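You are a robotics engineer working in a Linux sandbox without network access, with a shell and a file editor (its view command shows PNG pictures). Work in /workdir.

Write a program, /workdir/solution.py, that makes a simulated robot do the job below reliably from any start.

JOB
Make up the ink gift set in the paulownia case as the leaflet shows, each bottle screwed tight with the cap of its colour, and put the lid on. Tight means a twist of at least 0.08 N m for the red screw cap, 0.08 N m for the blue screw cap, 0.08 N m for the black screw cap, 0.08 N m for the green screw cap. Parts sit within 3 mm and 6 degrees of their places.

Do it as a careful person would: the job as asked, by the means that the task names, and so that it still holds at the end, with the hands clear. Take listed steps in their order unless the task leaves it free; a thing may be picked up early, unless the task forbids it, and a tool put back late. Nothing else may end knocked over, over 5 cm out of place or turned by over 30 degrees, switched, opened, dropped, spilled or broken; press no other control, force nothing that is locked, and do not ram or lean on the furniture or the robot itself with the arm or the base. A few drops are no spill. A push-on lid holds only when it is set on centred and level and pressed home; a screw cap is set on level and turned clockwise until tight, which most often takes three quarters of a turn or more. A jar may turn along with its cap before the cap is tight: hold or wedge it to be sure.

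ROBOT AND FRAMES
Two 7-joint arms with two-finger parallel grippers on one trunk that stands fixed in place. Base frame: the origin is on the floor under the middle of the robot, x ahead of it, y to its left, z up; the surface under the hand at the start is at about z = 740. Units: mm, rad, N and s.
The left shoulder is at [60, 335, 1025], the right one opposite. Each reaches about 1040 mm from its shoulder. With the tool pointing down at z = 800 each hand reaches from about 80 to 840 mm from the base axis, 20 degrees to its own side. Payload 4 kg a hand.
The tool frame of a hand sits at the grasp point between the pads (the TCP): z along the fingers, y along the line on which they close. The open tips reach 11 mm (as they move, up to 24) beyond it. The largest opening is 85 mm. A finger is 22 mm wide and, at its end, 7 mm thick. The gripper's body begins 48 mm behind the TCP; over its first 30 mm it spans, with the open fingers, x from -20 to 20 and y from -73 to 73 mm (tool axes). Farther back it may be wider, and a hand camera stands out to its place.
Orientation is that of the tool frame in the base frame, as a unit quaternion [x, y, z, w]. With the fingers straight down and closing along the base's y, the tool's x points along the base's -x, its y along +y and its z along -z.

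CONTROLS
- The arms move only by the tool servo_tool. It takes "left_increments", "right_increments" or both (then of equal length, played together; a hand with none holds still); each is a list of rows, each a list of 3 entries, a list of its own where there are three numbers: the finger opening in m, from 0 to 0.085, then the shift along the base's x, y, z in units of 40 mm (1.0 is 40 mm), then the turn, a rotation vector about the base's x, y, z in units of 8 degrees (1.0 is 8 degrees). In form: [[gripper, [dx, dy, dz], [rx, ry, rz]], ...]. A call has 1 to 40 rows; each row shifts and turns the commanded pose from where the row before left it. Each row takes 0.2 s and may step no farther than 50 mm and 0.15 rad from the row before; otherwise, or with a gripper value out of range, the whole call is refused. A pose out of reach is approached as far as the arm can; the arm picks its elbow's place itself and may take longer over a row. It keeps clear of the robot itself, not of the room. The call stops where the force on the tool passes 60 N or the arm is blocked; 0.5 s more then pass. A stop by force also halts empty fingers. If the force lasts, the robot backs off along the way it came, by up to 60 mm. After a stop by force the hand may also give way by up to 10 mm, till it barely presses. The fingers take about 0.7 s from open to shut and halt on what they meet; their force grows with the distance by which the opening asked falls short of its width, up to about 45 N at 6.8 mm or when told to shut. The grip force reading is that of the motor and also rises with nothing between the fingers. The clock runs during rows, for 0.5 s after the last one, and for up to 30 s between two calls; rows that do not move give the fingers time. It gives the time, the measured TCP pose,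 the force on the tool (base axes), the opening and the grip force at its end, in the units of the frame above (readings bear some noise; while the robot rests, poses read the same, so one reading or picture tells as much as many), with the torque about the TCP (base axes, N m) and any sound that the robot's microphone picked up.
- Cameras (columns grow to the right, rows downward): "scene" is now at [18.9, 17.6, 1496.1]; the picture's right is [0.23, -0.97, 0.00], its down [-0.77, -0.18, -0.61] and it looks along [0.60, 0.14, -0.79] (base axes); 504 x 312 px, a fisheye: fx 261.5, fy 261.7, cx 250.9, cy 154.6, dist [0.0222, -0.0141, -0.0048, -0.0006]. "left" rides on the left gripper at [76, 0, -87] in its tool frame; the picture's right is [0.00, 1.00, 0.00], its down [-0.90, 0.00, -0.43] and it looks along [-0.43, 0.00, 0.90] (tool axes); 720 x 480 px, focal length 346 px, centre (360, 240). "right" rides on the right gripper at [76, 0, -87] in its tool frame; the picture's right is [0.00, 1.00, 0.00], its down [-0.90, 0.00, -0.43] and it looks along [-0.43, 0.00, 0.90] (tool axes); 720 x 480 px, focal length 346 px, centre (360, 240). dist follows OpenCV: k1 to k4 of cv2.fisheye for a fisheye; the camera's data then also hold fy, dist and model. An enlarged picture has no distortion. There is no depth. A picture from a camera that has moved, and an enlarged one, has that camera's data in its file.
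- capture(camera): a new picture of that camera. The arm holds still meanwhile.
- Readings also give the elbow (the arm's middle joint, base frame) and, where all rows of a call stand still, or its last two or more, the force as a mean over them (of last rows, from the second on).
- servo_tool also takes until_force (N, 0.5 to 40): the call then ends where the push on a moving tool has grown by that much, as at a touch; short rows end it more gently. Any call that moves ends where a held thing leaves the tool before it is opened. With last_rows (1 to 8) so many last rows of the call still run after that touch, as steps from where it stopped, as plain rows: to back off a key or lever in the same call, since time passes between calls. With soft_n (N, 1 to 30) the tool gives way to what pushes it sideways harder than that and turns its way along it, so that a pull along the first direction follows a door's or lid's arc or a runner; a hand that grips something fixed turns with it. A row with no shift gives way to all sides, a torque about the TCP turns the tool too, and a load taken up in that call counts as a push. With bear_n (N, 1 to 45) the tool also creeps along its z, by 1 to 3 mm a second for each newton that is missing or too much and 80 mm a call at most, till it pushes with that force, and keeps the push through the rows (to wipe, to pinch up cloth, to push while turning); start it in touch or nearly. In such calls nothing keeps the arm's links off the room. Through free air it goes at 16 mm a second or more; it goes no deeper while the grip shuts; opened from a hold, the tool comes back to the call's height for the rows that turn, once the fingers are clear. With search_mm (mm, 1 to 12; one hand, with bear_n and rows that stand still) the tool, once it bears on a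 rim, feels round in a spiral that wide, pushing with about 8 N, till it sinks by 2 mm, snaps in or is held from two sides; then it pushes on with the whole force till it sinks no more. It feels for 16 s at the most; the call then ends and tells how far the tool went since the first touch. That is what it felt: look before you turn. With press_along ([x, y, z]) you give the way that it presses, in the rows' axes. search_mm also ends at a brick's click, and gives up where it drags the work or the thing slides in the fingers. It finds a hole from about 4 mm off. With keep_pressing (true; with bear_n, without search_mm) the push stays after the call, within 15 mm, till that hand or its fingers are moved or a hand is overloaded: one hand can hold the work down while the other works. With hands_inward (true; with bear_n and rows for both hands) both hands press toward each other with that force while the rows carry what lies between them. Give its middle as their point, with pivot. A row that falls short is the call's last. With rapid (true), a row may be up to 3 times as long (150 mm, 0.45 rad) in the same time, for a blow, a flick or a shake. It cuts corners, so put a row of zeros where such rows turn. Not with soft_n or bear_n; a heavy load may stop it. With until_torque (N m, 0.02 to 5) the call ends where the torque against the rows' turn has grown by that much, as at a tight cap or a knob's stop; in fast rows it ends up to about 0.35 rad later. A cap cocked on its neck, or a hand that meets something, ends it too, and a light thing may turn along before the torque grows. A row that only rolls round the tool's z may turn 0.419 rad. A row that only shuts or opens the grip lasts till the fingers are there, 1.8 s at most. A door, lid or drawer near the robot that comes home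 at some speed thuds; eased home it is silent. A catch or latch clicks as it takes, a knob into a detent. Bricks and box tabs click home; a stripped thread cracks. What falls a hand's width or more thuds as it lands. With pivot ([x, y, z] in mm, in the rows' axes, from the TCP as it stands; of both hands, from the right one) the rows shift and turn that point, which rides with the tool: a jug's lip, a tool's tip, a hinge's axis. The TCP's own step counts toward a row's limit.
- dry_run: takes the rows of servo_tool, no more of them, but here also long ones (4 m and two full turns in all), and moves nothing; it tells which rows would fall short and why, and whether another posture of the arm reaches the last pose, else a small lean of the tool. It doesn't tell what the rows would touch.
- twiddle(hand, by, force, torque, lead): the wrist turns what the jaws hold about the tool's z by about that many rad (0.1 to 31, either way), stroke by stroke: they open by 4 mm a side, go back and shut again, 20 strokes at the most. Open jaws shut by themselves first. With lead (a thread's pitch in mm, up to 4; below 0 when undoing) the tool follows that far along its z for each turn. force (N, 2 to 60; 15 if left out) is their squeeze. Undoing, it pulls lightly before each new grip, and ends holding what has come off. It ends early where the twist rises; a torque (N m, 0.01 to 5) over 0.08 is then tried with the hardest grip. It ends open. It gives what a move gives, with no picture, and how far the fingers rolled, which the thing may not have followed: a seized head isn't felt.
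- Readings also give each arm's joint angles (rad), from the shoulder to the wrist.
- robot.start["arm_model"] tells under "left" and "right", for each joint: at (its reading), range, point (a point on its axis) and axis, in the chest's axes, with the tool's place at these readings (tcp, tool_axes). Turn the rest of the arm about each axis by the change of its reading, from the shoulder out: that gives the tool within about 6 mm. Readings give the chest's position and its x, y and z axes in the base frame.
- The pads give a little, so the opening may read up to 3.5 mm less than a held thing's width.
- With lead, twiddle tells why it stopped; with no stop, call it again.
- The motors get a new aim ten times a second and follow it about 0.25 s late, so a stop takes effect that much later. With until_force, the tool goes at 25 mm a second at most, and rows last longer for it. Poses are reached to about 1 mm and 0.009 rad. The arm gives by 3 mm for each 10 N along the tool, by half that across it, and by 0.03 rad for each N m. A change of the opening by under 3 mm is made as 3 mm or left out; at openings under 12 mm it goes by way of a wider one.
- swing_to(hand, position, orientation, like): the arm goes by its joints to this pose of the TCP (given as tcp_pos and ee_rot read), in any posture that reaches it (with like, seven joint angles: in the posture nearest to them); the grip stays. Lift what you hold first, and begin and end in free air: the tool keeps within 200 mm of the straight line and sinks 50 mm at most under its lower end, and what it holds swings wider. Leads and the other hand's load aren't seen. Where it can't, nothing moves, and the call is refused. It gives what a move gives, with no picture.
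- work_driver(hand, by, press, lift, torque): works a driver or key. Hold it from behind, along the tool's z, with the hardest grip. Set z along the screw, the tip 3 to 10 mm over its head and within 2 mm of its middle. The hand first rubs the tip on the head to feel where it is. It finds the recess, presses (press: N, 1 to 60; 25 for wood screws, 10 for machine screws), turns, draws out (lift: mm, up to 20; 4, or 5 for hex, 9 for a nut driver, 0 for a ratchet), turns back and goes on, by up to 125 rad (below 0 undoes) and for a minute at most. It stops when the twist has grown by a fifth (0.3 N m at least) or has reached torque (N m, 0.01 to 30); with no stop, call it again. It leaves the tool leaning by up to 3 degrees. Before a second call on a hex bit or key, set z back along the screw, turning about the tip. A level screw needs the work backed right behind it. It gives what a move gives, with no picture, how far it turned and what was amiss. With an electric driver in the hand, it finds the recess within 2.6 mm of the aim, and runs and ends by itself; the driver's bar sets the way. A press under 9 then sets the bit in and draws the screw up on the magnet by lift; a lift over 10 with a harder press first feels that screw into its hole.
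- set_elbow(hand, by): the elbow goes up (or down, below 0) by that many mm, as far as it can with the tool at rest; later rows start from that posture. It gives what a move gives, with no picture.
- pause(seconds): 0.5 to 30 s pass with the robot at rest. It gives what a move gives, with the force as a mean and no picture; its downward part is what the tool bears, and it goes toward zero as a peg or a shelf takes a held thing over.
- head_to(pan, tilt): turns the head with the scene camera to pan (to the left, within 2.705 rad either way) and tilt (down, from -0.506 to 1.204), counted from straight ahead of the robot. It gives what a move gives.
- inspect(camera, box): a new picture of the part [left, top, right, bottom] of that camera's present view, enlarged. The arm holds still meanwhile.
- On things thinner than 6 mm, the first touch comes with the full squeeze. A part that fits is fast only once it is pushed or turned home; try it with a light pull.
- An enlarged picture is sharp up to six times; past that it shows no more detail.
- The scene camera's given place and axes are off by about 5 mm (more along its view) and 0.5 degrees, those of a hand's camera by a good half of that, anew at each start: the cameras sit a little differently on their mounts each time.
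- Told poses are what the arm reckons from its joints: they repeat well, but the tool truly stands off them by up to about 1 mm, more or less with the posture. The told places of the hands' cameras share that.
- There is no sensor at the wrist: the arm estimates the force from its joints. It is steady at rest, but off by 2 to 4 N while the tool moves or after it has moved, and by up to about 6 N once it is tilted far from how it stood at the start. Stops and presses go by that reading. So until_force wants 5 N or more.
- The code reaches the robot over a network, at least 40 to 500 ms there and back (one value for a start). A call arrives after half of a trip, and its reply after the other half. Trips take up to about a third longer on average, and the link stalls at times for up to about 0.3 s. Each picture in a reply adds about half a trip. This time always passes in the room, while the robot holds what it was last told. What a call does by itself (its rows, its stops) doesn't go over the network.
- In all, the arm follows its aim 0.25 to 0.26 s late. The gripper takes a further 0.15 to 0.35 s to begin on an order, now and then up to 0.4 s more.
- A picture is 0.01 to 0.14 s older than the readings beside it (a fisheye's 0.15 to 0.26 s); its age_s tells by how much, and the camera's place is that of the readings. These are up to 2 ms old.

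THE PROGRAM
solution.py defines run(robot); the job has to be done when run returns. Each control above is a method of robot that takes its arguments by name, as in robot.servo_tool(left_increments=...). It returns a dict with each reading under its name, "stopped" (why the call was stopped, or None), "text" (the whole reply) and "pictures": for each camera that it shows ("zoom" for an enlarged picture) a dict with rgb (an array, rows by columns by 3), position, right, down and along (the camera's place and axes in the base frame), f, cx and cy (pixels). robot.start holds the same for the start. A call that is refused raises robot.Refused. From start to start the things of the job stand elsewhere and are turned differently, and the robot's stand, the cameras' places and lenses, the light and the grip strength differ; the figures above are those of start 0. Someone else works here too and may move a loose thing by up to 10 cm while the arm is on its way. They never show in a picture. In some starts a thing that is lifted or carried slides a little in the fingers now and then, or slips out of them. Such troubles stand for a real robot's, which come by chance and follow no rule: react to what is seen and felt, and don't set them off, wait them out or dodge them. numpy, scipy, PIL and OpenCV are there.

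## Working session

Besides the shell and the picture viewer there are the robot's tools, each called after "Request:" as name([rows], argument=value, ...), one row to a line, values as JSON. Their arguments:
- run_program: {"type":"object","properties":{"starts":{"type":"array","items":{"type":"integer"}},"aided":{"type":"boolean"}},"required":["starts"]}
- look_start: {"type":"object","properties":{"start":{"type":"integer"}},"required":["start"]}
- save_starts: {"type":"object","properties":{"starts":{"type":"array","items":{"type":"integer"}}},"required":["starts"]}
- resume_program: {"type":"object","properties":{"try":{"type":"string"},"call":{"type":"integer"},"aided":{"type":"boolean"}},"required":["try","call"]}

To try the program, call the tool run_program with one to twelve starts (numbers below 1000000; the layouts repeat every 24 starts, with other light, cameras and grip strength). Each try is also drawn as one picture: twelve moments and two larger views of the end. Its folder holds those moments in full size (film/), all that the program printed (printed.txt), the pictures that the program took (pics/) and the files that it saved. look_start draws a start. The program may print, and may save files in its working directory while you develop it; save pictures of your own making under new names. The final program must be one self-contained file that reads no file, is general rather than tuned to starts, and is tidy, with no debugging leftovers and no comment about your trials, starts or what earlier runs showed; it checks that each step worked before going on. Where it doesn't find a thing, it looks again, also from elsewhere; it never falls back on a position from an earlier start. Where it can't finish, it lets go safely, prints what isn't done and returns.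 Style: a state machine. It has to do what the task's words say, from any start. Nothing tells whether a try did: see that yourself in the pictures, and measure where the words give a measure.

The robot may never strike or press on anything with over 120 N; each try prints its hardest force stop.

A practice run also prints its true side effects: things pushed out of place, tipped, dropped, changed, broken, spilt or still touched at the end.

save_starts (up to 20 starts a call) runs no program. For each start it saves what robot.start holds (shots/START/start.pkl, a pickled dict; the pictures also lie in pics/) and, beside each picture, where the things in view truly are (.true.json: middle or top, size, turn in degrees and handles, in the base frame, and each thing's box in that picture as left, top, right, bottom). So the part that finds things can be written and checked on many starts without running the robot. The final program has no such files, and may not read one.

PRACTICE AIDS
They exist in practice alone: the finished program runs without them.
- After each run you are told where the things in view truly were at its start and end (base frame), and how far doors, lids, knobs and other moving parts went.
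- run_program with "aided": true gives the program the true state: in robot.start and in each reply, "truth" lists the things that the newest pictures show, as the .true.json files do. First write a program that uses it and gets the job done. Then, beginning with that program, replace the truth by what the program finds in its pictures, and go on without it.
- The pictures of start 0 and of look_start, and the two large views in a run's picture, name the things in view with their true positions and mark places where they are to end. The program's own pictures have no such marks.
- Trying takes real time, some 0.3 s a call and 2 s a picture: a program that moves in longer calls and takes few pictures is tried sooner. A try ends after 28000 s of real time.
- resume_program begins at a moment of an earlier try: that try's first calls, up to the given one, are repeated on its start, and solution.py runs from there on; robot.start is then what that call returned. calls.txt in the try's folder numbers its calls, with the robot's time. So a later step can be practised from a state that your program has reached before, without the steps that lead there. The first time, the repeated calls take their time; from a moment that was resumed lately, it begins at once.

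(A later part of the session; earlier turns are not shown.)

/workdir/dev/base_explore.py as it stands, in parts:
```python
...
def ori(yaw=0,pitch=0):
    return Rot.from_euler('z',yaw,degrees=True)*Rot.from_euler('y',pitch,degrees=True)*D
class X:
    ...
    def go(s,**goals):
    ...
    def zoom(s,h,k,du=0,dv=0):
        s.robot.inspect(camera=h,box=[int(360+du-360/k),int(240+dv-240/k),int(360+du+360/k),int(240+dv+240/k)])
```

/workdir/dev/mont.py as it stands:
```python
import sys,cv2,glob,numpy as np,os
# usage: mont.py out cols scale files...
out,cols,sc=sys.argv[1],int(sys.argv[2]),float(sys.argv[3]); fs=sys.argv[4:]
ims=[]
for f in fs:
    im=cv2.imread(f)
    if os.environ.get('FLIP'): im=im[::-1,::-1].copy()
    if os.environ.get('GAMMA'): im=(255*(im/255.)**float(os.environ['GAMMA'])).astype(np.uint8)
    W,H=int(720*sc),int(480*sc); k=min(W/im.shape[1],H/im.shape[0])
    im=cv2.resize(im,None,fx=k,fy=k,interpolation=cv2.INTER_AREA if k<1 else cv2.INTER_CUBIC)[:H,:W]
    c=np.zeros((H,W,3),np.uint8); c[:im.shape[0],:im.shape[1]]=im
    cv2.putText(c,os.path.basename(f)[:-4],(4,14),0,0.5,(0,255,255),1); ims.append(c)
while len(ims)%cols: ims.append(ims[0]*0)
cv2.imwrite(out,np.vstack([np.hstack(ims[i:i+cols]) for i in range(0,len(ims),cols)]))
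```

View /workdir/view/a.png

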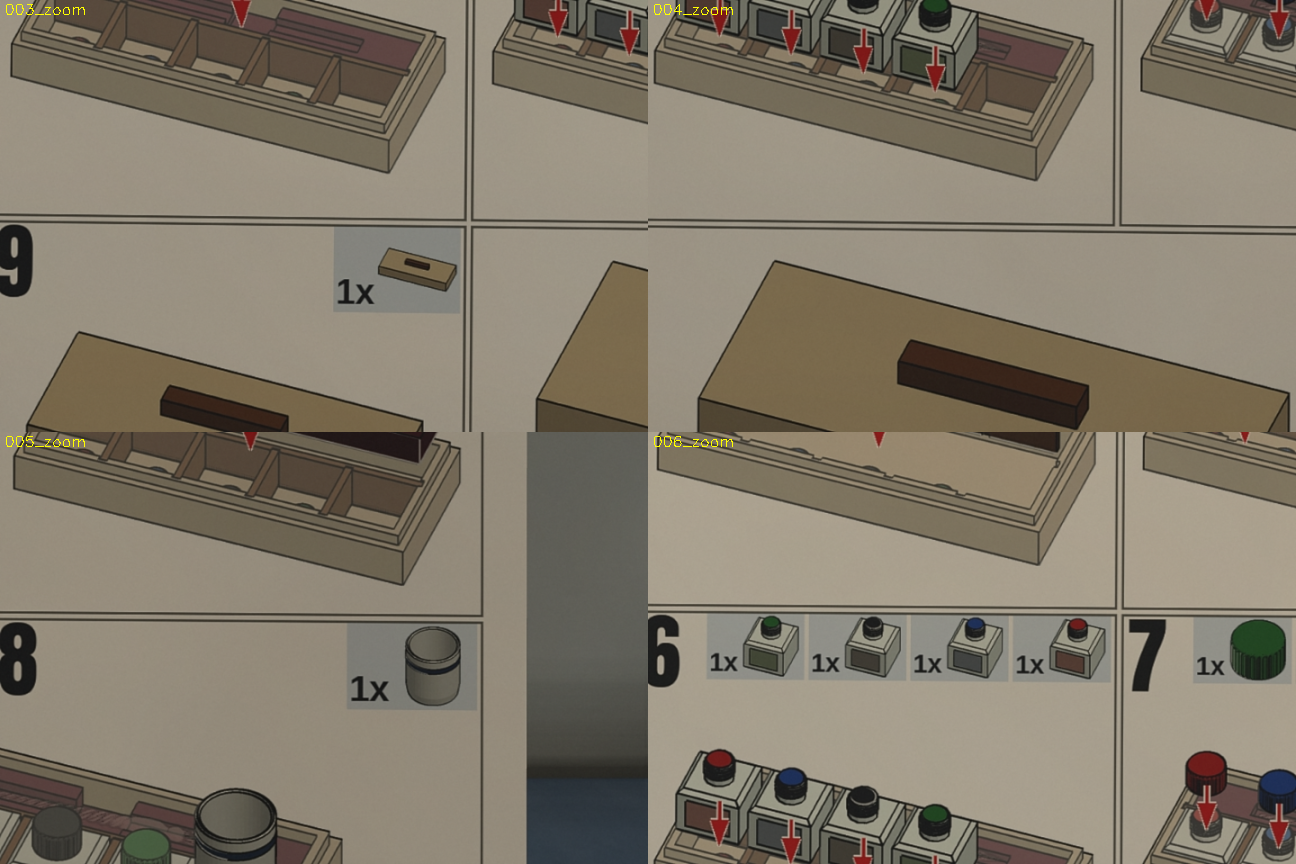

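View /workdir/view/b.png

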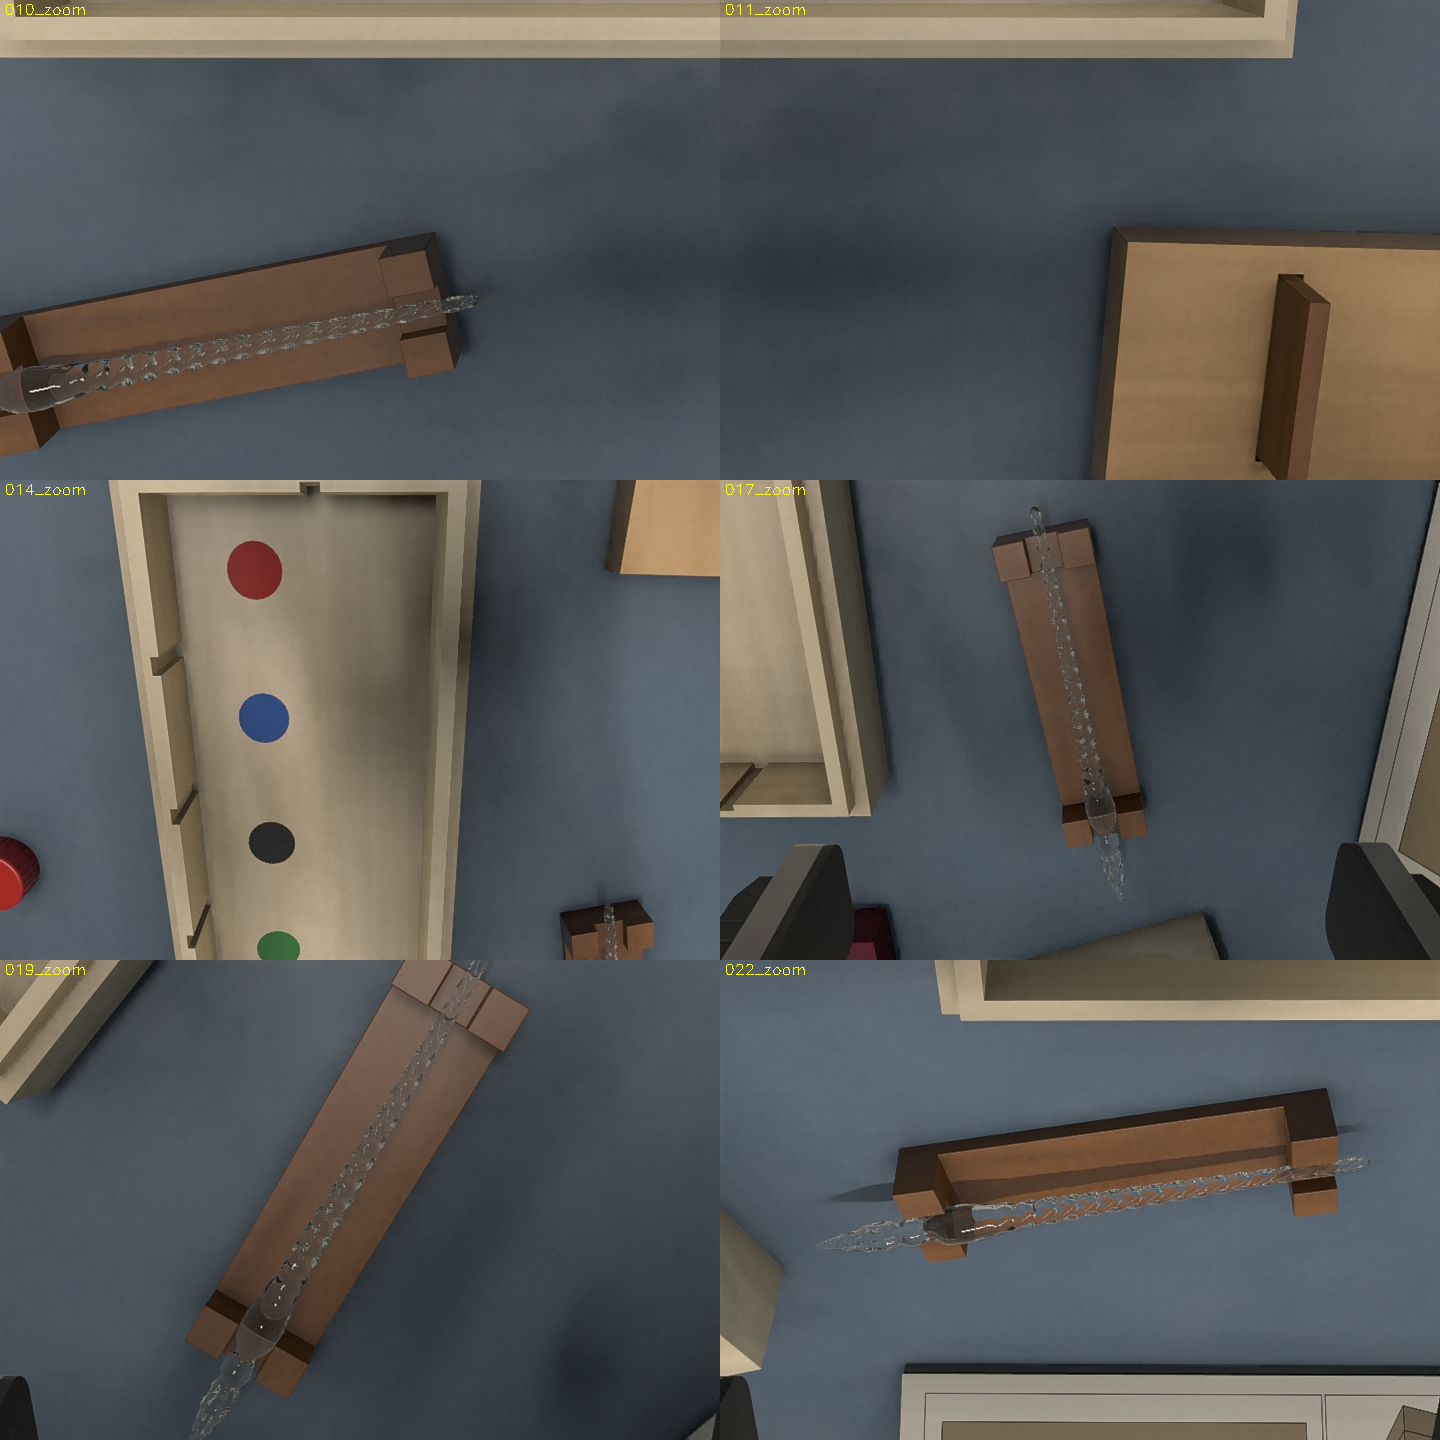

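```bash
cd /workdir; P=runs/005_start1/pics; GAMMA=0.7 python3 dev/mont.py view/a.png 2 0.9 $P/024_zoom.png $P/027_zoom.png $P/029_zoom.png $P/032_zoom.png $P/034_zoom.png $P/052_zoom.png;  GAMMA=0.8 python3 dev/mont.py view/b.png 2 0.9 $P/038_zoom.png $P/041_zoom.png $P/043_zoom.png $P/046_zoom.png $P/048_zoom.png $P/057_zoom.png; cat $P/057_zoom.json
```

```text
{"position": [499.9, 175.4, 958.7], "right": [0.0021, 1.0, 0.0046], "down": [0.7004, -0.0048, 0.7138], "along": [0.7138, 0.0017, -0.7004], "f": 692.0, "cx": 360.0, "cy": 240.0, "age_s": 0.075}
```

View /workdir/view/a.png

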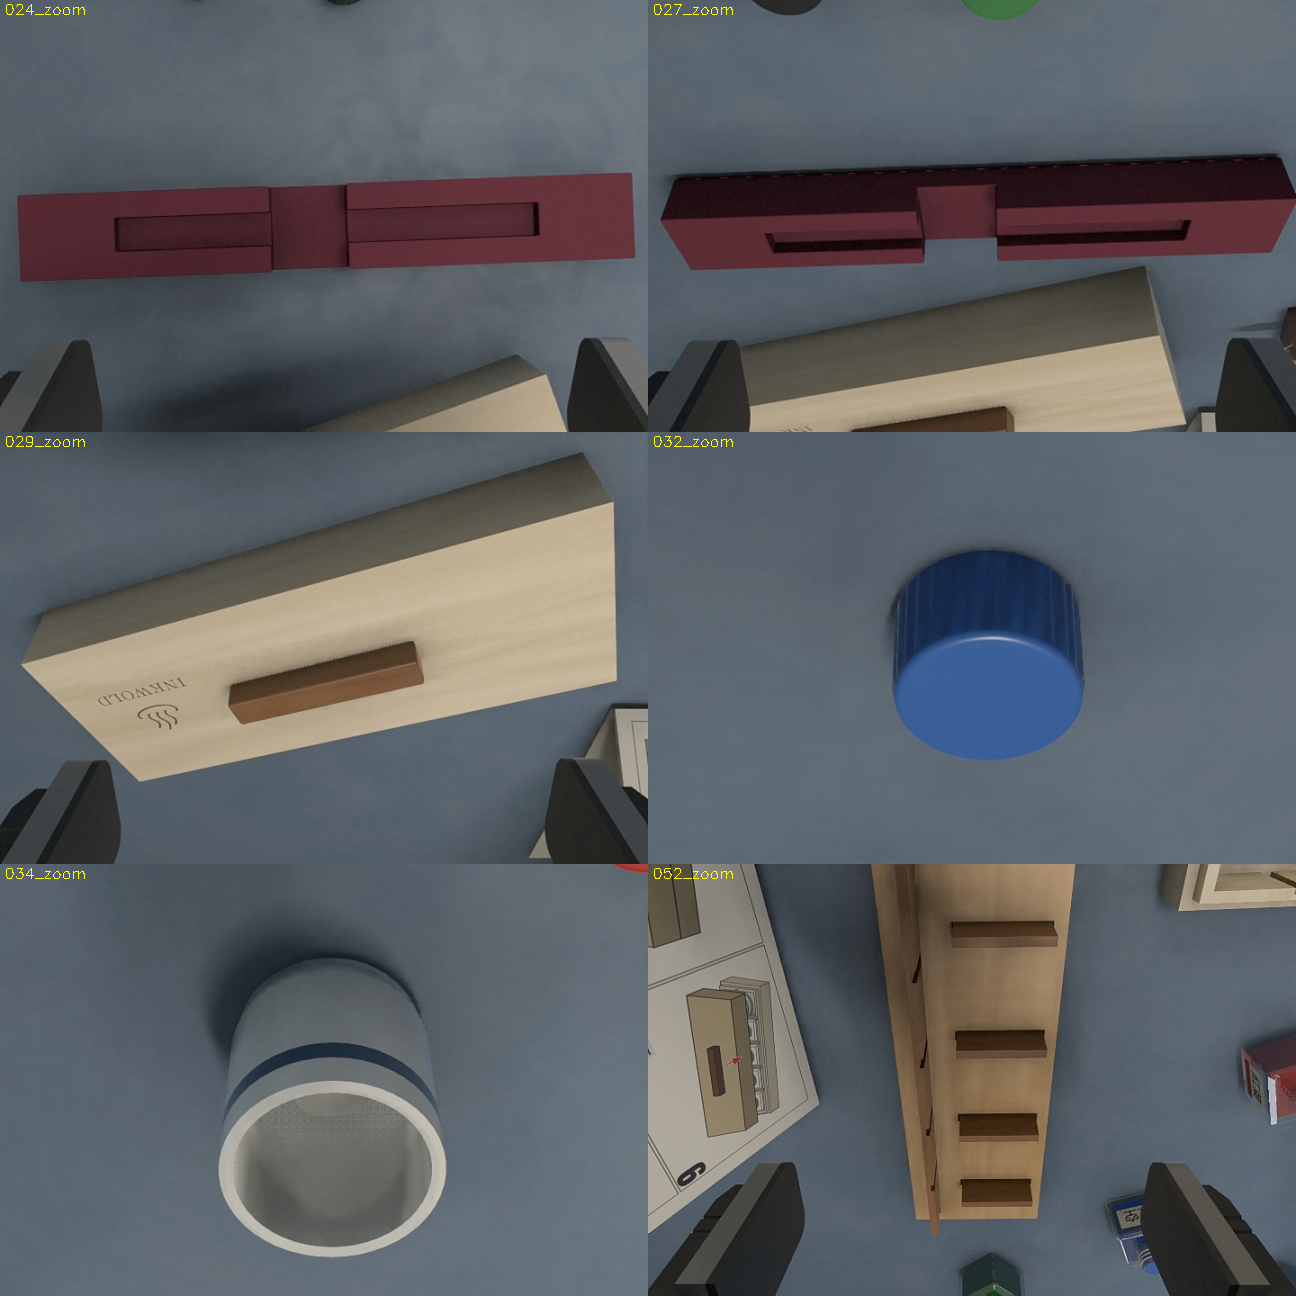

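View /workdir/view/b.png

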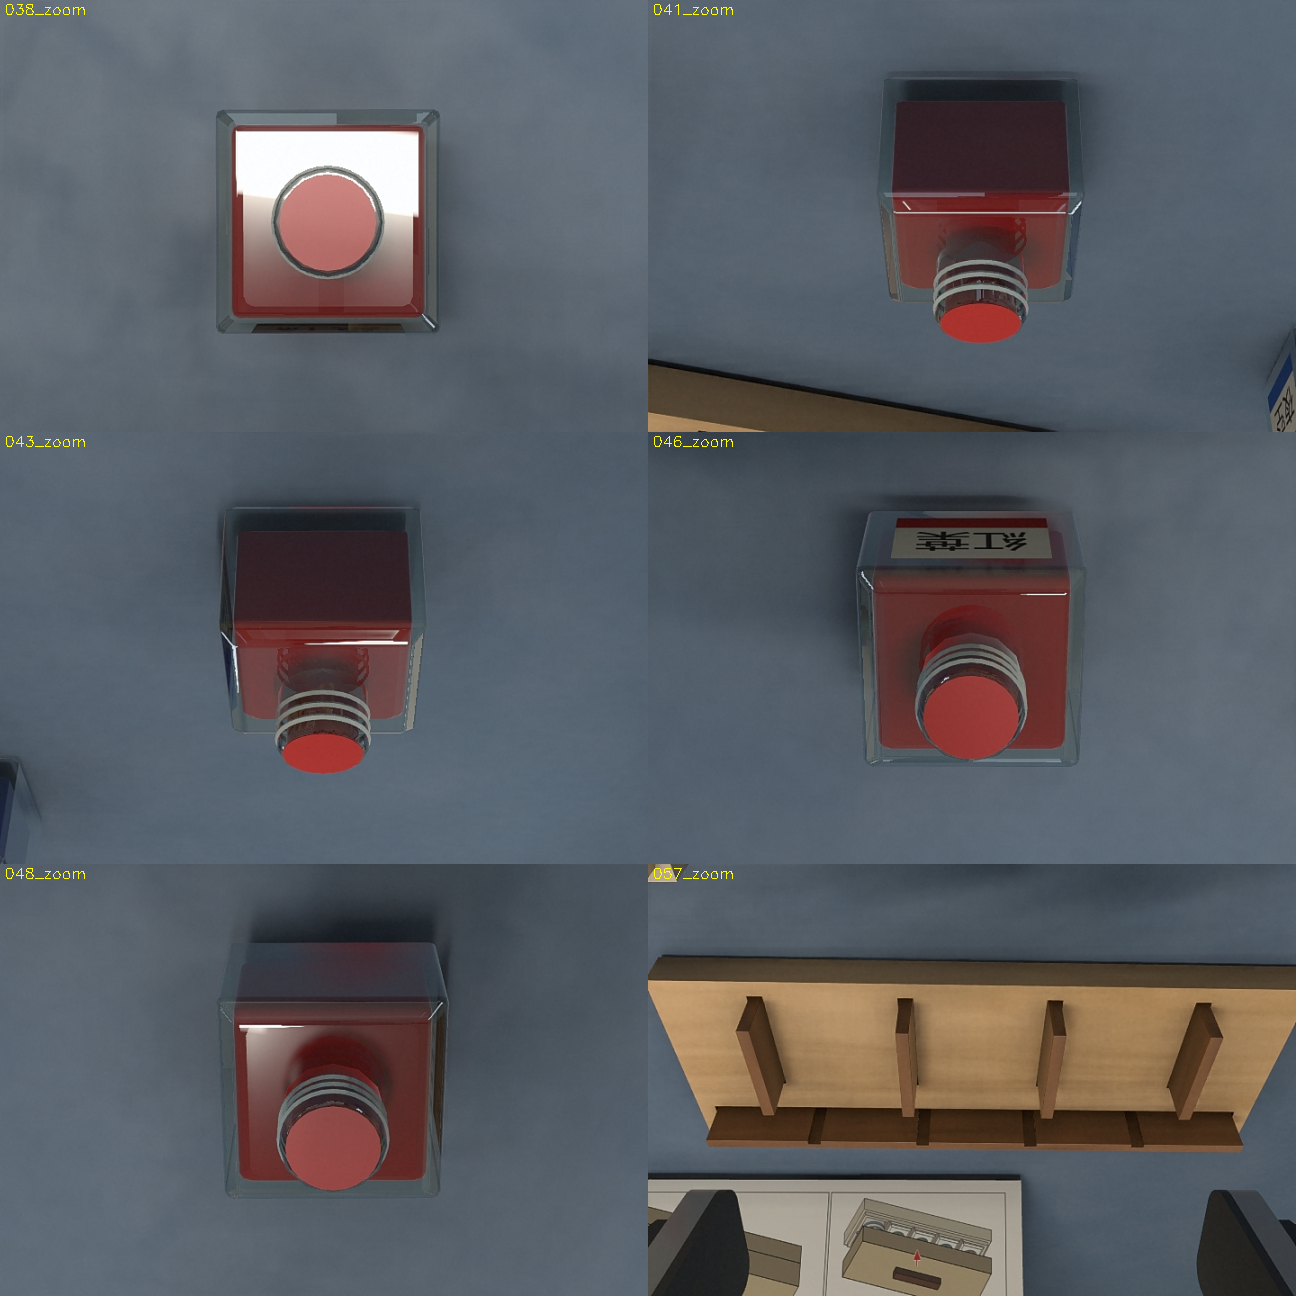

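```bash
cd /workdir; cat > dev/reach.py <<'E'
import json,numpy as np
S={'L':np.array([60,335]),'R':np.array([60,-335])}
for s in range(24):
    T={}
    for ss in (s,s+24):
      for c in ('scene','left','right'):
        try: th=json.load(open(f'shots/{ss}/pics/000_{c}.true.json'))['things']
        except: continue
        for t in th: T[(t['name'],tuple(t['centre']))]=t
    out=[]
    for (n,c),t in T.items():
        d={k:np.hypot(*(np.array(c[:2])-v)) for k,v in S.items()}
        k=min(d,key=d.get)
        if d[k]>705: out.append(f"{n.replace('square ','').replace('ink ','').replace('screw ','').replace('paulownia case ','').replace('porcelain rinse ','').replace('gift glass ','')} {k}{d[k]:.0f}"+(f" yaw{t['yaw']:.0f}" if 'lid' in n or 'pen' in n else ''))
    print(s,len(T),'; '.join(out))
E
python3 dev/reach.py; pip list 2>/dev/null | head -60 | tr -s ' ' | tr '\n' ','
cat dev/base_explore.py > solution.py; cat >> solution.py <<'E'
def run(robot):
    x=X(robot)
    x.go(left=([400,450,1050],D),right=([500,-100,1000],D))
    c=np.array([560,-45,0])
    for h,sg in (('right',-1),('left',1)):
        for z,yaw,pitch,off in ((960,0,0,(0,0)),(960,90,0,(0,0)),(960,180,0,(0,0)),(960,260,0,(0,0)),(850,180,0,(0,0)),(850,90,0,(0,60)),(850,90,0,(0,-60)),(850,0,0,(0,0)),(870,0,-25,(-110,0))):
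            x.go(**{h:(c+[off[0],off[1],z],ori(sg*yaw,pitch))})
            robot.capture(camera=h)
            robot.inspect(camera=h,box=[0,0,720,480])
            if h=='right':
                for b in ([0,60,360,300],[360,60,720,300]) if z<900 and yaw!=90 else ([180,0,540,240],[180,120,540,360]):
                    robot.inspect(camera=h,box=b)
        x.go(**{h:([400,450*sg,1050],D)})
    h='right'
    x.go(right=([430,-170,850],D))
    def rep(tag,r): print(tag,r['clock'],r['stopped'],r[h+'_tcp_pos'],r[h+'_ee_rot'],r[h+'_ft_force'],r[h+'_opening'],r[h+'_grasp_force'])
    Z=[0.085,[0,0,0],[0,0,0]]
    for i in range(3): rep('zero',robot.servo_tool(right_increments=[Z]))
    for d in (0.2,0.2,0.2,0.5,0.5,-0.2,-0.2,-0.5,-1,5,-5):
        rep(f'dx {d}',robot.servo_tool(right_increments=[[0.085,[d/40,d/40,0],[0,0,0]]]))
    for i in range(3): rep('pause',robot.pause(seconds=0.5))
    rep('fast',robot.servo_tool(right_increments=[[0.085,[0,-1,0],[0,0,0]]]*3))
    for i in range(3): rep('zero',robot.servo_tool(right_increments=[Z]))
    rep('fast',robot.servo_tool(right_increments=[[0.085,[0,1,0],[0,0,0]]]*3))
    for i in range(3): rep('pause',robot.pause(seconds=0.5))
    x.r=robot.pause(seconds=0.5)
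    x.go(right=([430,-170,900],ori(-90)),left=([430,-30,880],ori(-90+180,0)*Rot.identity()))
    x.go(left=([430,60,900],ori(180,0)))
    x.go(left=([430,60,900],ori(270,0)))
    x.go(left=([430,0,920],ori(270,-60)))
    for g in (85,60,43,25,12,0):
        rep(f'grip {g}',robot.servo_tool(right_increments=[[g/1000,[0,0,0],[0,0,0]]]))
        x.zoom('left',1.5); robot.inspect(camera='right',box=[0,0,720,480])
    x.r=robot.pause(seconds=0.5); x.g['right']=0
    x.go(right=([430,-190,780],ori(-90)))
    r=robot.servo_tool(right_increments=[[0,[0,0,-1/40],[0,0,0]]]*30,until_force=6); print(r['text']); print(r.keys())
    for i in range(2): rep('pause',robot.pause(seconds=0.5))
    for i in range(2): rep('zero',robot.servo_tool(right_increments=[[0,[0,0,0],[0,0,0]]]))
    for i in range(3): rep('down1',robot.servo_tool(right_increments=[[0,[0,0,-1/40],[0,0,0]]]))
    for i in range(6): rep('up1',robot.servo_tool(right_increments=[[0,[0,0,1/40],[0,0,0]]]))
    r=robot.dry_run(right_increments=[[0,[0,0,1],[0,0,0]],[0,[10,0,0],[0,0,0]]]); print(r)
E
```

```text
0 17 pen R708 yaw-127; lid R777 yaw68
1 17 
2 16 cup R747; lid R710 yaw-16
3 18 long divider L747; short divider L706; short divider L711; pen L738 yaw-95
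4 16 blue cap R735
5 16 blue bottle L746; lid R724 yaw-15
6 16 long divider L706; lid R734 yaw-117; blue cap R741
7 16 black bottle L733; blue cap L708; black cap R718
8 17 lid R782 yaw146; black cap R770
9 16 cup L755
10 16 lid R725 yaw-94
11 16 black bottle L785
12 17 red bottle L738; blue cap R758; green cap L723
13 17 pen R706 yaw-59
14 16 black cap R729
15 18 red bottle L753; lid R749 yaw47
16 16 long divider L711; pen R747 yaw-99; lid R761 yaw-7
17 16 cup R744
18 16 long divider L712; black bottle L715; cup R772; pen L725 yaw-57; lid R711 yaw-85
19 16 long divider L726; blue bottle L725; blue cap R743
20 16 red bottle L724; pen L713 yaw-120
21 16 pen L729 yaw-80
22 16 long divider L755; short divider L707; short divider L718; short divider L733; lid R741 yaw-106
23 16 cup R777; pen L713 yaw-98
```

Request:
run_program(starts=[1], aided=true)

```text
start 1: the program ran to its end; ended at 146 s after 141 calls; force stops 0; side effects: none; picture: runs/006_start1/film.png
truly, at the start (base frame, mm): long divider middle [728.0, 176.0, 763.0], turned -92.0 degrees; short divider middle [687.0, 268.0, 763.0], turned -2.0 degrees; short divider middle [685.0, 208.0, 763.0], turned -2.0 degrees; short divider middle [683.0, 148.0, 763.0], turned -2.0 degrees; short divider middle [682.0, 88.0, 763.0], turned -2.0 degrees; square red ink bottle middle [509.0, 182.0, 765.0], turned 111.0 degrees; square blue ink bottle middle [573.0, 325.0, 765.0], turned 19.0 degrees; square black ink bottle middle [433.0, 422.0, 765.0], turned -115.0 degrees; square green ink bottle middle [692.0, 401.0, 765.0], turned 130.0 degrees; porcelain rinse cup middle [369.0, -119.0, 764.0], turned -15.0 degrees; flocked pen bed middle [581.0, -364.0, 752.0], turned -88.0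 degrees; gift glass pen middle [680.0, -150.0, 757.0], turned -79.0 degrees; paulownia case lid middle [728.0, -389.0, 766.0], turned -70.0 degrees; red screw cap middle [428.0, -61.0, 748.0], turned -61.0 degrees; blue screw cap middle [465.0, -275.0, 748.0], turned -73.0 degrees; black screw cap middle [474.0, -418.0, 748.0], turned 140.0 degrees
truly, at the end (base frame, mm): long divider middle [728.0, 176.0, 763.0], turned -92.0 degrees; short divider middle [687.0, 268.0, 763.0], turned -2.0 degrees; short divider middle [685.0, 208.0, 763.0], turned -2.0 degrees; short divider middle [683.0, 148.0, 763.0], turned -2.0 degrees; short divider middle [682.0, 88.0, 763.0], turned -2.0 degrees; square red ink bottle middle [509.0, 182.0, 765.0], turned 111.0 degrees; square blue ink bottle middle [573.0, 325.0, 765.0], turned 19.0 degrees; square black ink bottle middle [433.0, 422.0, 765.0], turned -115.0 degrees; square green ink bottle middle [692.0, 401.0, 765.0], turned 130.0 degrees; porcelain rinse cup middle [369.0, -119.0, 764.0], turned -15.0 degrees; flocked pen bed middle [581.0, -364.0, 752.0], turned -88.0 degrees; gift glass pen middle [680.0, -150.0, 757.0], turned -79.0 degrees; paulownia case lid middle [728.0, -389.0, 766.0], turned -70.0 degrees; red screw cap middle [428.0, -61.0, 748.0], turned -61.0 degrees; blue screw cap middle [465.0, -275.0, 748.0], turned -73.0 degrees; black screw cap middle [474.0, -418.0, 748.0], turned 140.0 degrees
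no clear posture reaches the last pose from here; it does with the tool turned by [0.367, -0.367, 0.0] rad about the base axes)', 'truth': [{'name': 'long divider', 'centre': [728.0, 176.0, 763.0], 'size': [244.0, 5.0, 30.0], 'yaw': -92.0, 'tilt': 0, 'foot_top_z': [748.0, 778.0]}, {'name': 'short divider', 'centre': [687.0, 268.0, 763.0], 'size': [48.0, 5.0, 30.0], 'yaw': -2.0, 'tilt': 0, 'foot_top_z': [748.0, 778.0]}, {'name': 'short divider', 'centre': [685.0, 208.0, 763.0], 'size': [48.0, 5.0, 30.0], 'yaw': -2.0, 'tilt': 0, 'foot_top_z': [748.0, 778.0]}, {'name': 'short divider', 'centre': [683.0, 148.0, 763.0], 'size': [48.0, 5.0, 30.0], 'yaw': -2.0, 'tilt': 0, 'foot_top_z': [748.0, 778.0]}, {'name': 'short divider', 'centre': [682.0, 88.0, 763.0], 'size': [48.0, 5.0, 30.0], 'yaw': -2.0, 'tilt': 0, 'foot_top_z': [748.0, 778.0]}, {'name': 'square red ink bottle', 'centre': [509.0, 182.0, 765.0], 'size': [43.0, 43.0, 51.0], 'yaw': 111.0, 'tilt': 0, 'foot_top_z': [740.0, 791.0]}, {'name': 'square blue ink bottle', 'centre': [573.0, 325.0, 765.0], 'size': [43.0, 43.0, 51.0], 'yaw': 19.0, 'tilt': 0, 'foot_top_z': [740.0, 791.0]}, {'name': 'square black ink bottle', 'centre': [433.0, 422.0, 765.0], 'size': [43.0, 43.0, 51.0], 'yaw': -115.0, 'tilt': 0, 'foot_top_z': [740.0, 791.0]}, {'name': 'square green ink bottle', 'centre': [692.0, 401.0, 765.0], 'size': [43.0, 43.0, 51.0], 'yaw': 130.0, 'tilt': 0, 'foot_top_z': [740.0, 791.0]}, {'name': 'porcelain rinse cup', 'centre': [369.0, -119.0, 764.0], 'size': [42.0, 41.0, 48.0], 'yaw': -15.0, 'tilt': 0, 'foot_top_z': [740.0, 788.0]}, {'name': 'flocked pen bed', 'centre': [581.0, -364.0, 752.0], 'size': [238.0, 33.0, 24.0], 'yaw': -88.0, 'tilt': 0, 'foot_top_z': [740.0, 764.0]}, {'name': 'gift glass pen', 'centre': [680.0, -150.0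, 757.0], 'size': [10.0, 10.0, 158.0], 'yaw': -79.0, 'tilt': 88, 'foot_top_z': [749.0, 764.0]}, {'name': 'paulownia case lid', 'centre': [728.0, -389.0, 766.0], 'size': [260.0, 104.0, 52.0], 'yaw': -70.0, 'tilt': 0, 'foot_top_z': [740.0, 792.0]}, {'name': 'red screw cap', 'centre': [428.0, -61.0, 748.0], 'size': [25.0, 25.0, 16.0], 'yaw': -61.0, 'tilt': 0, 'foot_top_z': [740.0, 756.0]}, {'name': 'blue screw cap', 'centre': [465.0, -275.0, 748.0], 'size': [25.0, 25.0, 16.0], 'yaw': -73.0, 'tilt': 0, 'foot_top_z': [740.0, 756.0]}, {'name': 'black screw cap', 'centre': [474.0, -418.0, 748.0], 'size': [25.0, 25.0, 16.0], 'yaw': 140.0, 'tilt': 0, 'foot_top_z': [740.0, 756.0]}], 'pictures': {}}
```

```bash
cd /workdir; cut -c1-420 runs/006_start1/printed.txt | sed -n '3,200p' | grep -v "^left_\|chest"; ls runs/006_start1/pics/*.png | xargs -n1 basename | tr '\n' ' ' | sed 's/.png//g'
```

```text
right None [560.1, -45.3, 960.2] [0.175, 0.82, -0.777, 1.101, 0.546, 1.414, 2.281]
right None [560.5, -45.1, 960.2] [0.321, 0.738, -0.415, 1.11, 0.286, 1.346, 0.876]
right None [560.4, -45.2, 960.4] [0.494, 0.698, -0.045, 1.124, 0.03, 1.318, -0.539]
right None [560.0, -44.2, 960.0] [0.653, 0.7, 0.279, 1.134, -0.188, 1.326, -1.782]
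right None [559.7, -45.8, 850.1] [0.487, 0.806, -0.058, 1.288, 0.056, 1.051, -0.557]
right None [559.7, 15.8, 849.8] [0.401, 0.927, -0.45, 1.126, 0.389, 1.169, 0.728]
right None [559.9, -106.0, 850.6] [0.162, 0.806, -0.468, 1.393, 0.384, 1.038, 0.867]
right None [560.0, -43.7, 849.0] [0.14, 0.96, -0.81, 1.267, 0.691, 1.196, 2.166]
right None [449.6, -45.3, 870.6] [0.508, 0.52, -0.438, 1.991, 1.033, 0.635, 1.429]
right None [399.6, -450.9, 1048.9] [-1.307, 0.389, -1.328, 1.681, 0.387, 1.372, 3.06]
left None [559.8, -45.2, 959.3] [0.37, 0.96, -0.843, 0.833, 0.661, 1.555, 2.19]
left None [559.9, -44.9, 960.6] [0.445, 0.894, -0.56, 0.841, 0.433, 1.492, 0.719]
left None [559.9, -45.5, 959.3] [0.545, 0.855, -0.262, 0.843, 0.197, 1.461, -0.742]
left None [560.0, -43.9, 960.7] [0.658, 0.833, 0.042, 0.857, -0.028, 1.45, -2.021]
left None [560.0, -44.7, 849.5] [0.525, 0.942, -0.272, 1.035, 0.236, 1.194, -0.777]
left None [559.9, 14.5, 849.9] [0.264, 0.934, -0.642, 1.203, 0.552, 1.171, 0.654]
left None [560.2, -105.1, 849.7] [0.524, 1.094, -0.599, 0.799, 0.538, 1.363, 0.618]
left None [559.8, -44.9, 849.6] [0.309, 1.086, -0.894, 1.016, 0.78, 1.347, 2.089]
left None [449.9, -44.4, 870.3] [0.6, 0.67, -0.56, 1.759, 1.051, 0.843, 1.367]
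left None [399.5, 450.0, 1049.9] [-1.304, 0.389, -1.328, 1.677, 0.386, 1.377, 3.063]
right None [430.5, -170.5, 849.3] [-0.197, 0.684, -0.901, 1.915, 0.686, 0.887, 2.086]
zero 78.9 None [430.5, -170.7, 849.5] [0.001, 1.0, 0.002, -0.002] [-0.6, -1.3, -0.7] 85.1 0.1
zero 79.8 None [430.5, -170.7, 849.5] [0.001, 1.0, 0.002, -0.002] [-0.6, -1.4, -0.5] 85.1 0.0
zero 80.6 None [430.5, -170.7, 849.4] [0.001, 1.0, 0.002, -0.002] [-0.5, -1.4, -0.7] 85.1 0.1
dx 0.2 81.5 None [430.5, -170.7, 849.5] [0.001, 1.0, 0.002, -0.002] [-0.6, -1.4, -0.7] 85.1 0.1
dx 0.2 82.3 None [430.5, -170.7, 849.5] [0.001, 1.0, 0.002, -0.002] [-0.6, -1.3, -0.7] 85.1 0.0
dx 0.2 83.2 None [430.4, -169.7, 849.4] [0.001, 1.0, 0.002, -0.002] [0.5, -1.3, 0.1] 85.1 0.1
dx 0.5 84.0 None [431.5, -169.9, 849.4] [0.002, 1.0, 0.002, -0.002] [-0.2, -1.6, -1.6] 85.1 0.1
dx 0.5 84.9 None [431.5, -168.7, 849.4] [0.001, 1.0, 0.002, -0.002] [-0.2, -1.6, 0.0] 85.1 0.1
dx -0.2 85.8 None [431.5, -168.7, 849.3] [0.001, 1.0, 0.002, -0.002] [-0.2, -1.5, 0.1] 85.1 0.0
dx -0.2 86.6 None [431.4, -169.9, 849.5] [0.002, 1.0, 0.002, -0.002] [-0.7, -1.1, 0.0] 85.1 0.1
dx -0.5 87.5 None [431.4, -169.8, 849.6] [0.001, 1.0, 0.002, -0.002] [-0.8, -1.2, 0.0] 85.1 0.0
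dx -1 88.4 None [430.5, -170.6, 849.3] [0.002, 1.0, 0.002, -0.002] [-1.4, -1.5, 0.4] 85.1 0.0
dx 5 89.2 None [434.9, -165.5, 849.6] [0.001, 1.0, 0.002, -0.002] [-1.2, -1.0, 0.4] 85.1 0.0
dx -5 90.1 None [430.1, -171.3, 850.4] [0.002, 1.0, 0.002, -0.001] [-1.8, -0.2, -0.3] 85.1 0.0
pause 91.3 None [429.9, -171.1, 850.0] [0.001, 1.0, 0.002, -0.002] [-1.9, 0.0, -0.2] 85.1 0.0
pause 92.4 None [429.9, -171.1, 850.1] [0.001, 1.0, 0.002, -0.002] [-1.9, -0.1, -0.2] 85.1 0.1
pause 93.6 None [429.9, -171.1, 850.1] [0.001, 1.0, 0.002, -0.002] [-1.8, -0.1, -0.1] 85.1 0.1
fast 94.8 None [429.8, -291.0, 850.1] [0.001, 1.0, 0.003, -0.002] [-0.1, -1.0, -1.5] 85.1 0.0
zero 95.7 None [430.2, -290.7, 849.7] [0.002, 1.0, 0.002, -0.002] [-0.6, -1.2, -0.8] 85.1 0.0
zero 96.6 None [430.2, -290.7, 849.8] [0.002, 1.0, 0.002, -0.002] [-0.7, -1.2, -0.8] 85.1 0.0
zero 97.4 None [430.2, -290.7, 849.8] [0.002, 1.0, 0.002, -0.002] [-0.6, -1.2, -0.8] 85.1 0.0
fast 98.7 None [430.4, -171.0, 849.2] [0.002, 1.0, 0.0, -0.003] [-0.6, -0.7, 1.0] 85.1 0.0
pause 99.8 None [430.4, -171.0, 849.3] [0.002, 1.0, 0.002, -0.002] [-1.1, -1.3, 1.7] 85.1 0.1
pause 101.0 None [430.4, -171.0, 849.3] [0.002, 1.0, 0.002, -0.002] [-1.0, -1.1, 1.6] 85.1 0.0
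pause 102.1 None [430.4, -171.0, 849.3] [0.002, 1.0, 0.002, -0.002] [-1.0, -1.3, 1.8] 85.1 0.2
right None [431.0, -188.2, 891.7] [-0.087, 0.464, -0.56, 1.899, 0.251, 0.845, 0.953]
left None [434.0, -14.8, 888.7] [0.674, 0.564, -0.021, 1.635, -0.103, 0.85, 0.93]
left None [426.0, 44.8, 891.1] [0.871, 0.606, 0.426, 1.599, -0.353, 1.11, -0.312]
left None [429.7, 59.5, 899.1] [1.189, 0.62, 0.874, 1.717, -0.536, 1.061, -1.703]
left None [430.1, 0.4, 920.1] [0.466, 0.665, 0.424, 2.112, -1.567, 1.283, -0.461]
grip 85 117.3 None [430.2, -169.8, 900.2] [0.707, 0.708, 0.0, 0.0] [-0.6, -2.2, 0.1] 85.1 0.0
grip 60 119.3 None [430.3, -169.8, 900.2] [0.707, 0.708, 0.0, 0.0] [-0.5, -2.3, 0.0] 60.0 0.1
grip 43 121.0 None [430.3, -169.8, 900.2] [0.707, 0.708, 0.0, 0.0] [-0.5, -2.2, 0.1] 43.2 0.0
grip 25 122.7 None [430.3, -169.8, 900.2] [0.707, 0.708, 0.0, 0.0] [-0.5, -2.2, 0.0] 25.3 0.0
grip 12 124.5 None [430.3, -169.8, 900.2] [0.707, 0.708, 0.0, 0.0] [-0.5, -2.2, 0.0] 12.0 0.0
grip 0 126.2 None [430.3, -169.8, 900.2] [0.707, 0.708, 0.0, 0.0] [-0.5, -2.3, 0.0] 0.0 19.8
right None [429.5, -189.9, 779.7] [0.086, 0.67, -0.391, 2.011, 0.473, 0.55, 0.763]
clock: 133.8
right_tcp_pos: [430.0, -189.7, 763.8]
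right_ee_rot: [0.707, 0.708, 0.0, 0.0]
right_ft_force: [0.5, -0.5, 2.0]
right_wrist_torque: [0.01, 0.02, 0.03]
right_opening: 0.0
right_grasp_force: 19.8
right_joint angles: [0.106, 0.703, -0.361, 2.019, 0.497, 0.504, 0.742]
right_elbow: [330.1, -306.9, 1347.2]
right joints allow a turn about the tool's z of: [5.411, -2.967]
head pan, tilt: [-0.04, 0.922]
stopped in row 18 (right hand): the force on the tool changed by as much as was asked; the commanded pose now lies on the row's line, as far along as the tool got
pause 135.0 None [430.1, -189.6, 763.8] [0.707, 0.708, 0.0, 0.0] [0.6, -0.3, 1.8] 0.0 20.0
pause 136.1 None [430.1, -189.6, 763.8] [0.707, 0.708, 0.0, 0.0] [0.6, -0.3, 1.8] 0.0 19.4
zero 137.0 None [430.1, -189.6, 763.8] [0.707, 0.708, 0.0, 0.0] [0.5, -0.4, 1.9] 0.0 19.8
zero 137.8 None [430.1, -189.6, 763.8] [0.707, 0.708, 0.0, 0.0] [0.6, -0.4, 1.8] 0.0 19.6
down1 138.7 None [430.1, -189.6, 763.8] [0.707, 0.708, 0.0, 0.0] [0.0, -0.8, 4.3] 0.0 19.7
down1 139.6 None [430.1, -189.6, 763.8] [0.707, 0.708, 0.001, 0.0] [-0.4, -1.1, 6.8] 0.0 19.8
down1 140.4 None [430.1, -189.6, 763.8] [0.707, 0.708, 0.001, 0.0] [-0.9, -1.3, 8.9] 0.0 19.7
up1 141.3 None [430.1, -189.6, 763.8] [0.707, 0.708, 0.0, 0.0] [-0.3, -1.2, 6.6] 0.0 19.7
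up1 142.2 None [430.1, -189.6, 763.8] [0.707, 0.708, 0.0, 0.0] [0.2, -0.9, 4.5] 0.0 20.1
up1 143.0 None [430.0, -189.7, 763.8] [0.707, 0.708, 0.0, 0.0] [0.6, -0.5, 2.1] 0.0 19.6
up1 143.9 None [429.8, -189.5, 764.7] [0.707, 0.708, 0.0, 0.0] [-1.3, -0.1, 0.7] 0.0 20.2
up1 144.7 None [429.8, -189.4, 765.9] [0.707, 0.708, 0.0, 0.0] [0.6, -1.4, 0.1] 0.0 20.4
up1 145.6 None [430.0, -189.7, 767.0] [0.707, 0.708, 0.0, 0.0] [-0.4, -1.4, -0.6] 0.0 19.2
{'stopped': None, 'text': 'right hand would fall short: row 2 (row 2: joint 4 at its end (1 is at the shoulder); short by 52.0 mm and 0.0 rad; no clear posture reaches the last pose from here; it does with the tool turned by [0.367, -0.367, 0.0] rad about the base axes)', 'right hand would fall short': 'row 2 (row 2: joint 4 at its end (1 is at the shoulder); short by 52.0 mm and 0.0 rad; no clear posture reaches the
000_left 000_right 000_scene 003_right 004_zoom 005_zoom 007_zoom 009_right 010_zoom 011_zoom 012_zoom 015_right 016_zoom 017_zoom 018_zoom 020_right 021_zoom 022_zoom 023_zoom 026_right 027_zoom 028_zoom 029_zoom 031_right 032_zoom 033_zoom 035_zoom 037_right 038_zoom 039_zoom 040_zoom 043_right 044_zoom 045_zoom 046_zoom 048_right 049_zoom 050_zoom 051_zoom 055_left 056_zoom 059_left 060_zoom 062_left 063_zoom 066_left 067_zoom 069_left 070_zoom 073_left 074_zoom 076_left 077_zoom 080_left 081_zoom 083_left 084_zoom 126_zoom 127_zoom 129_zoom 130_zoom 132_zoom 133_zoom 136_zoom 137_zoom 139_zoom 140_zoom 142_zoom 143_zoom 
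```

```bash
cd /workdir; P=runs/006_start1/pics; GAMMA=0.7 python3 dev/mont.py view/a.png 3 0.75 $P/126_zoom.png $P/132_zoom.png $P/142_zoom.png $P/133_zoom.png $P/137_zoom.png $P/143_zoom.png $P/026_right.png $P/027_zoom.png $P/044_zoom.png;  python3 dev/mont.py view/b.png 2 1 $P/028_zoom.png $P/029_zoom.png $P/033_zoom.png $P/040_zoom.png
```

```text
(no output)
```

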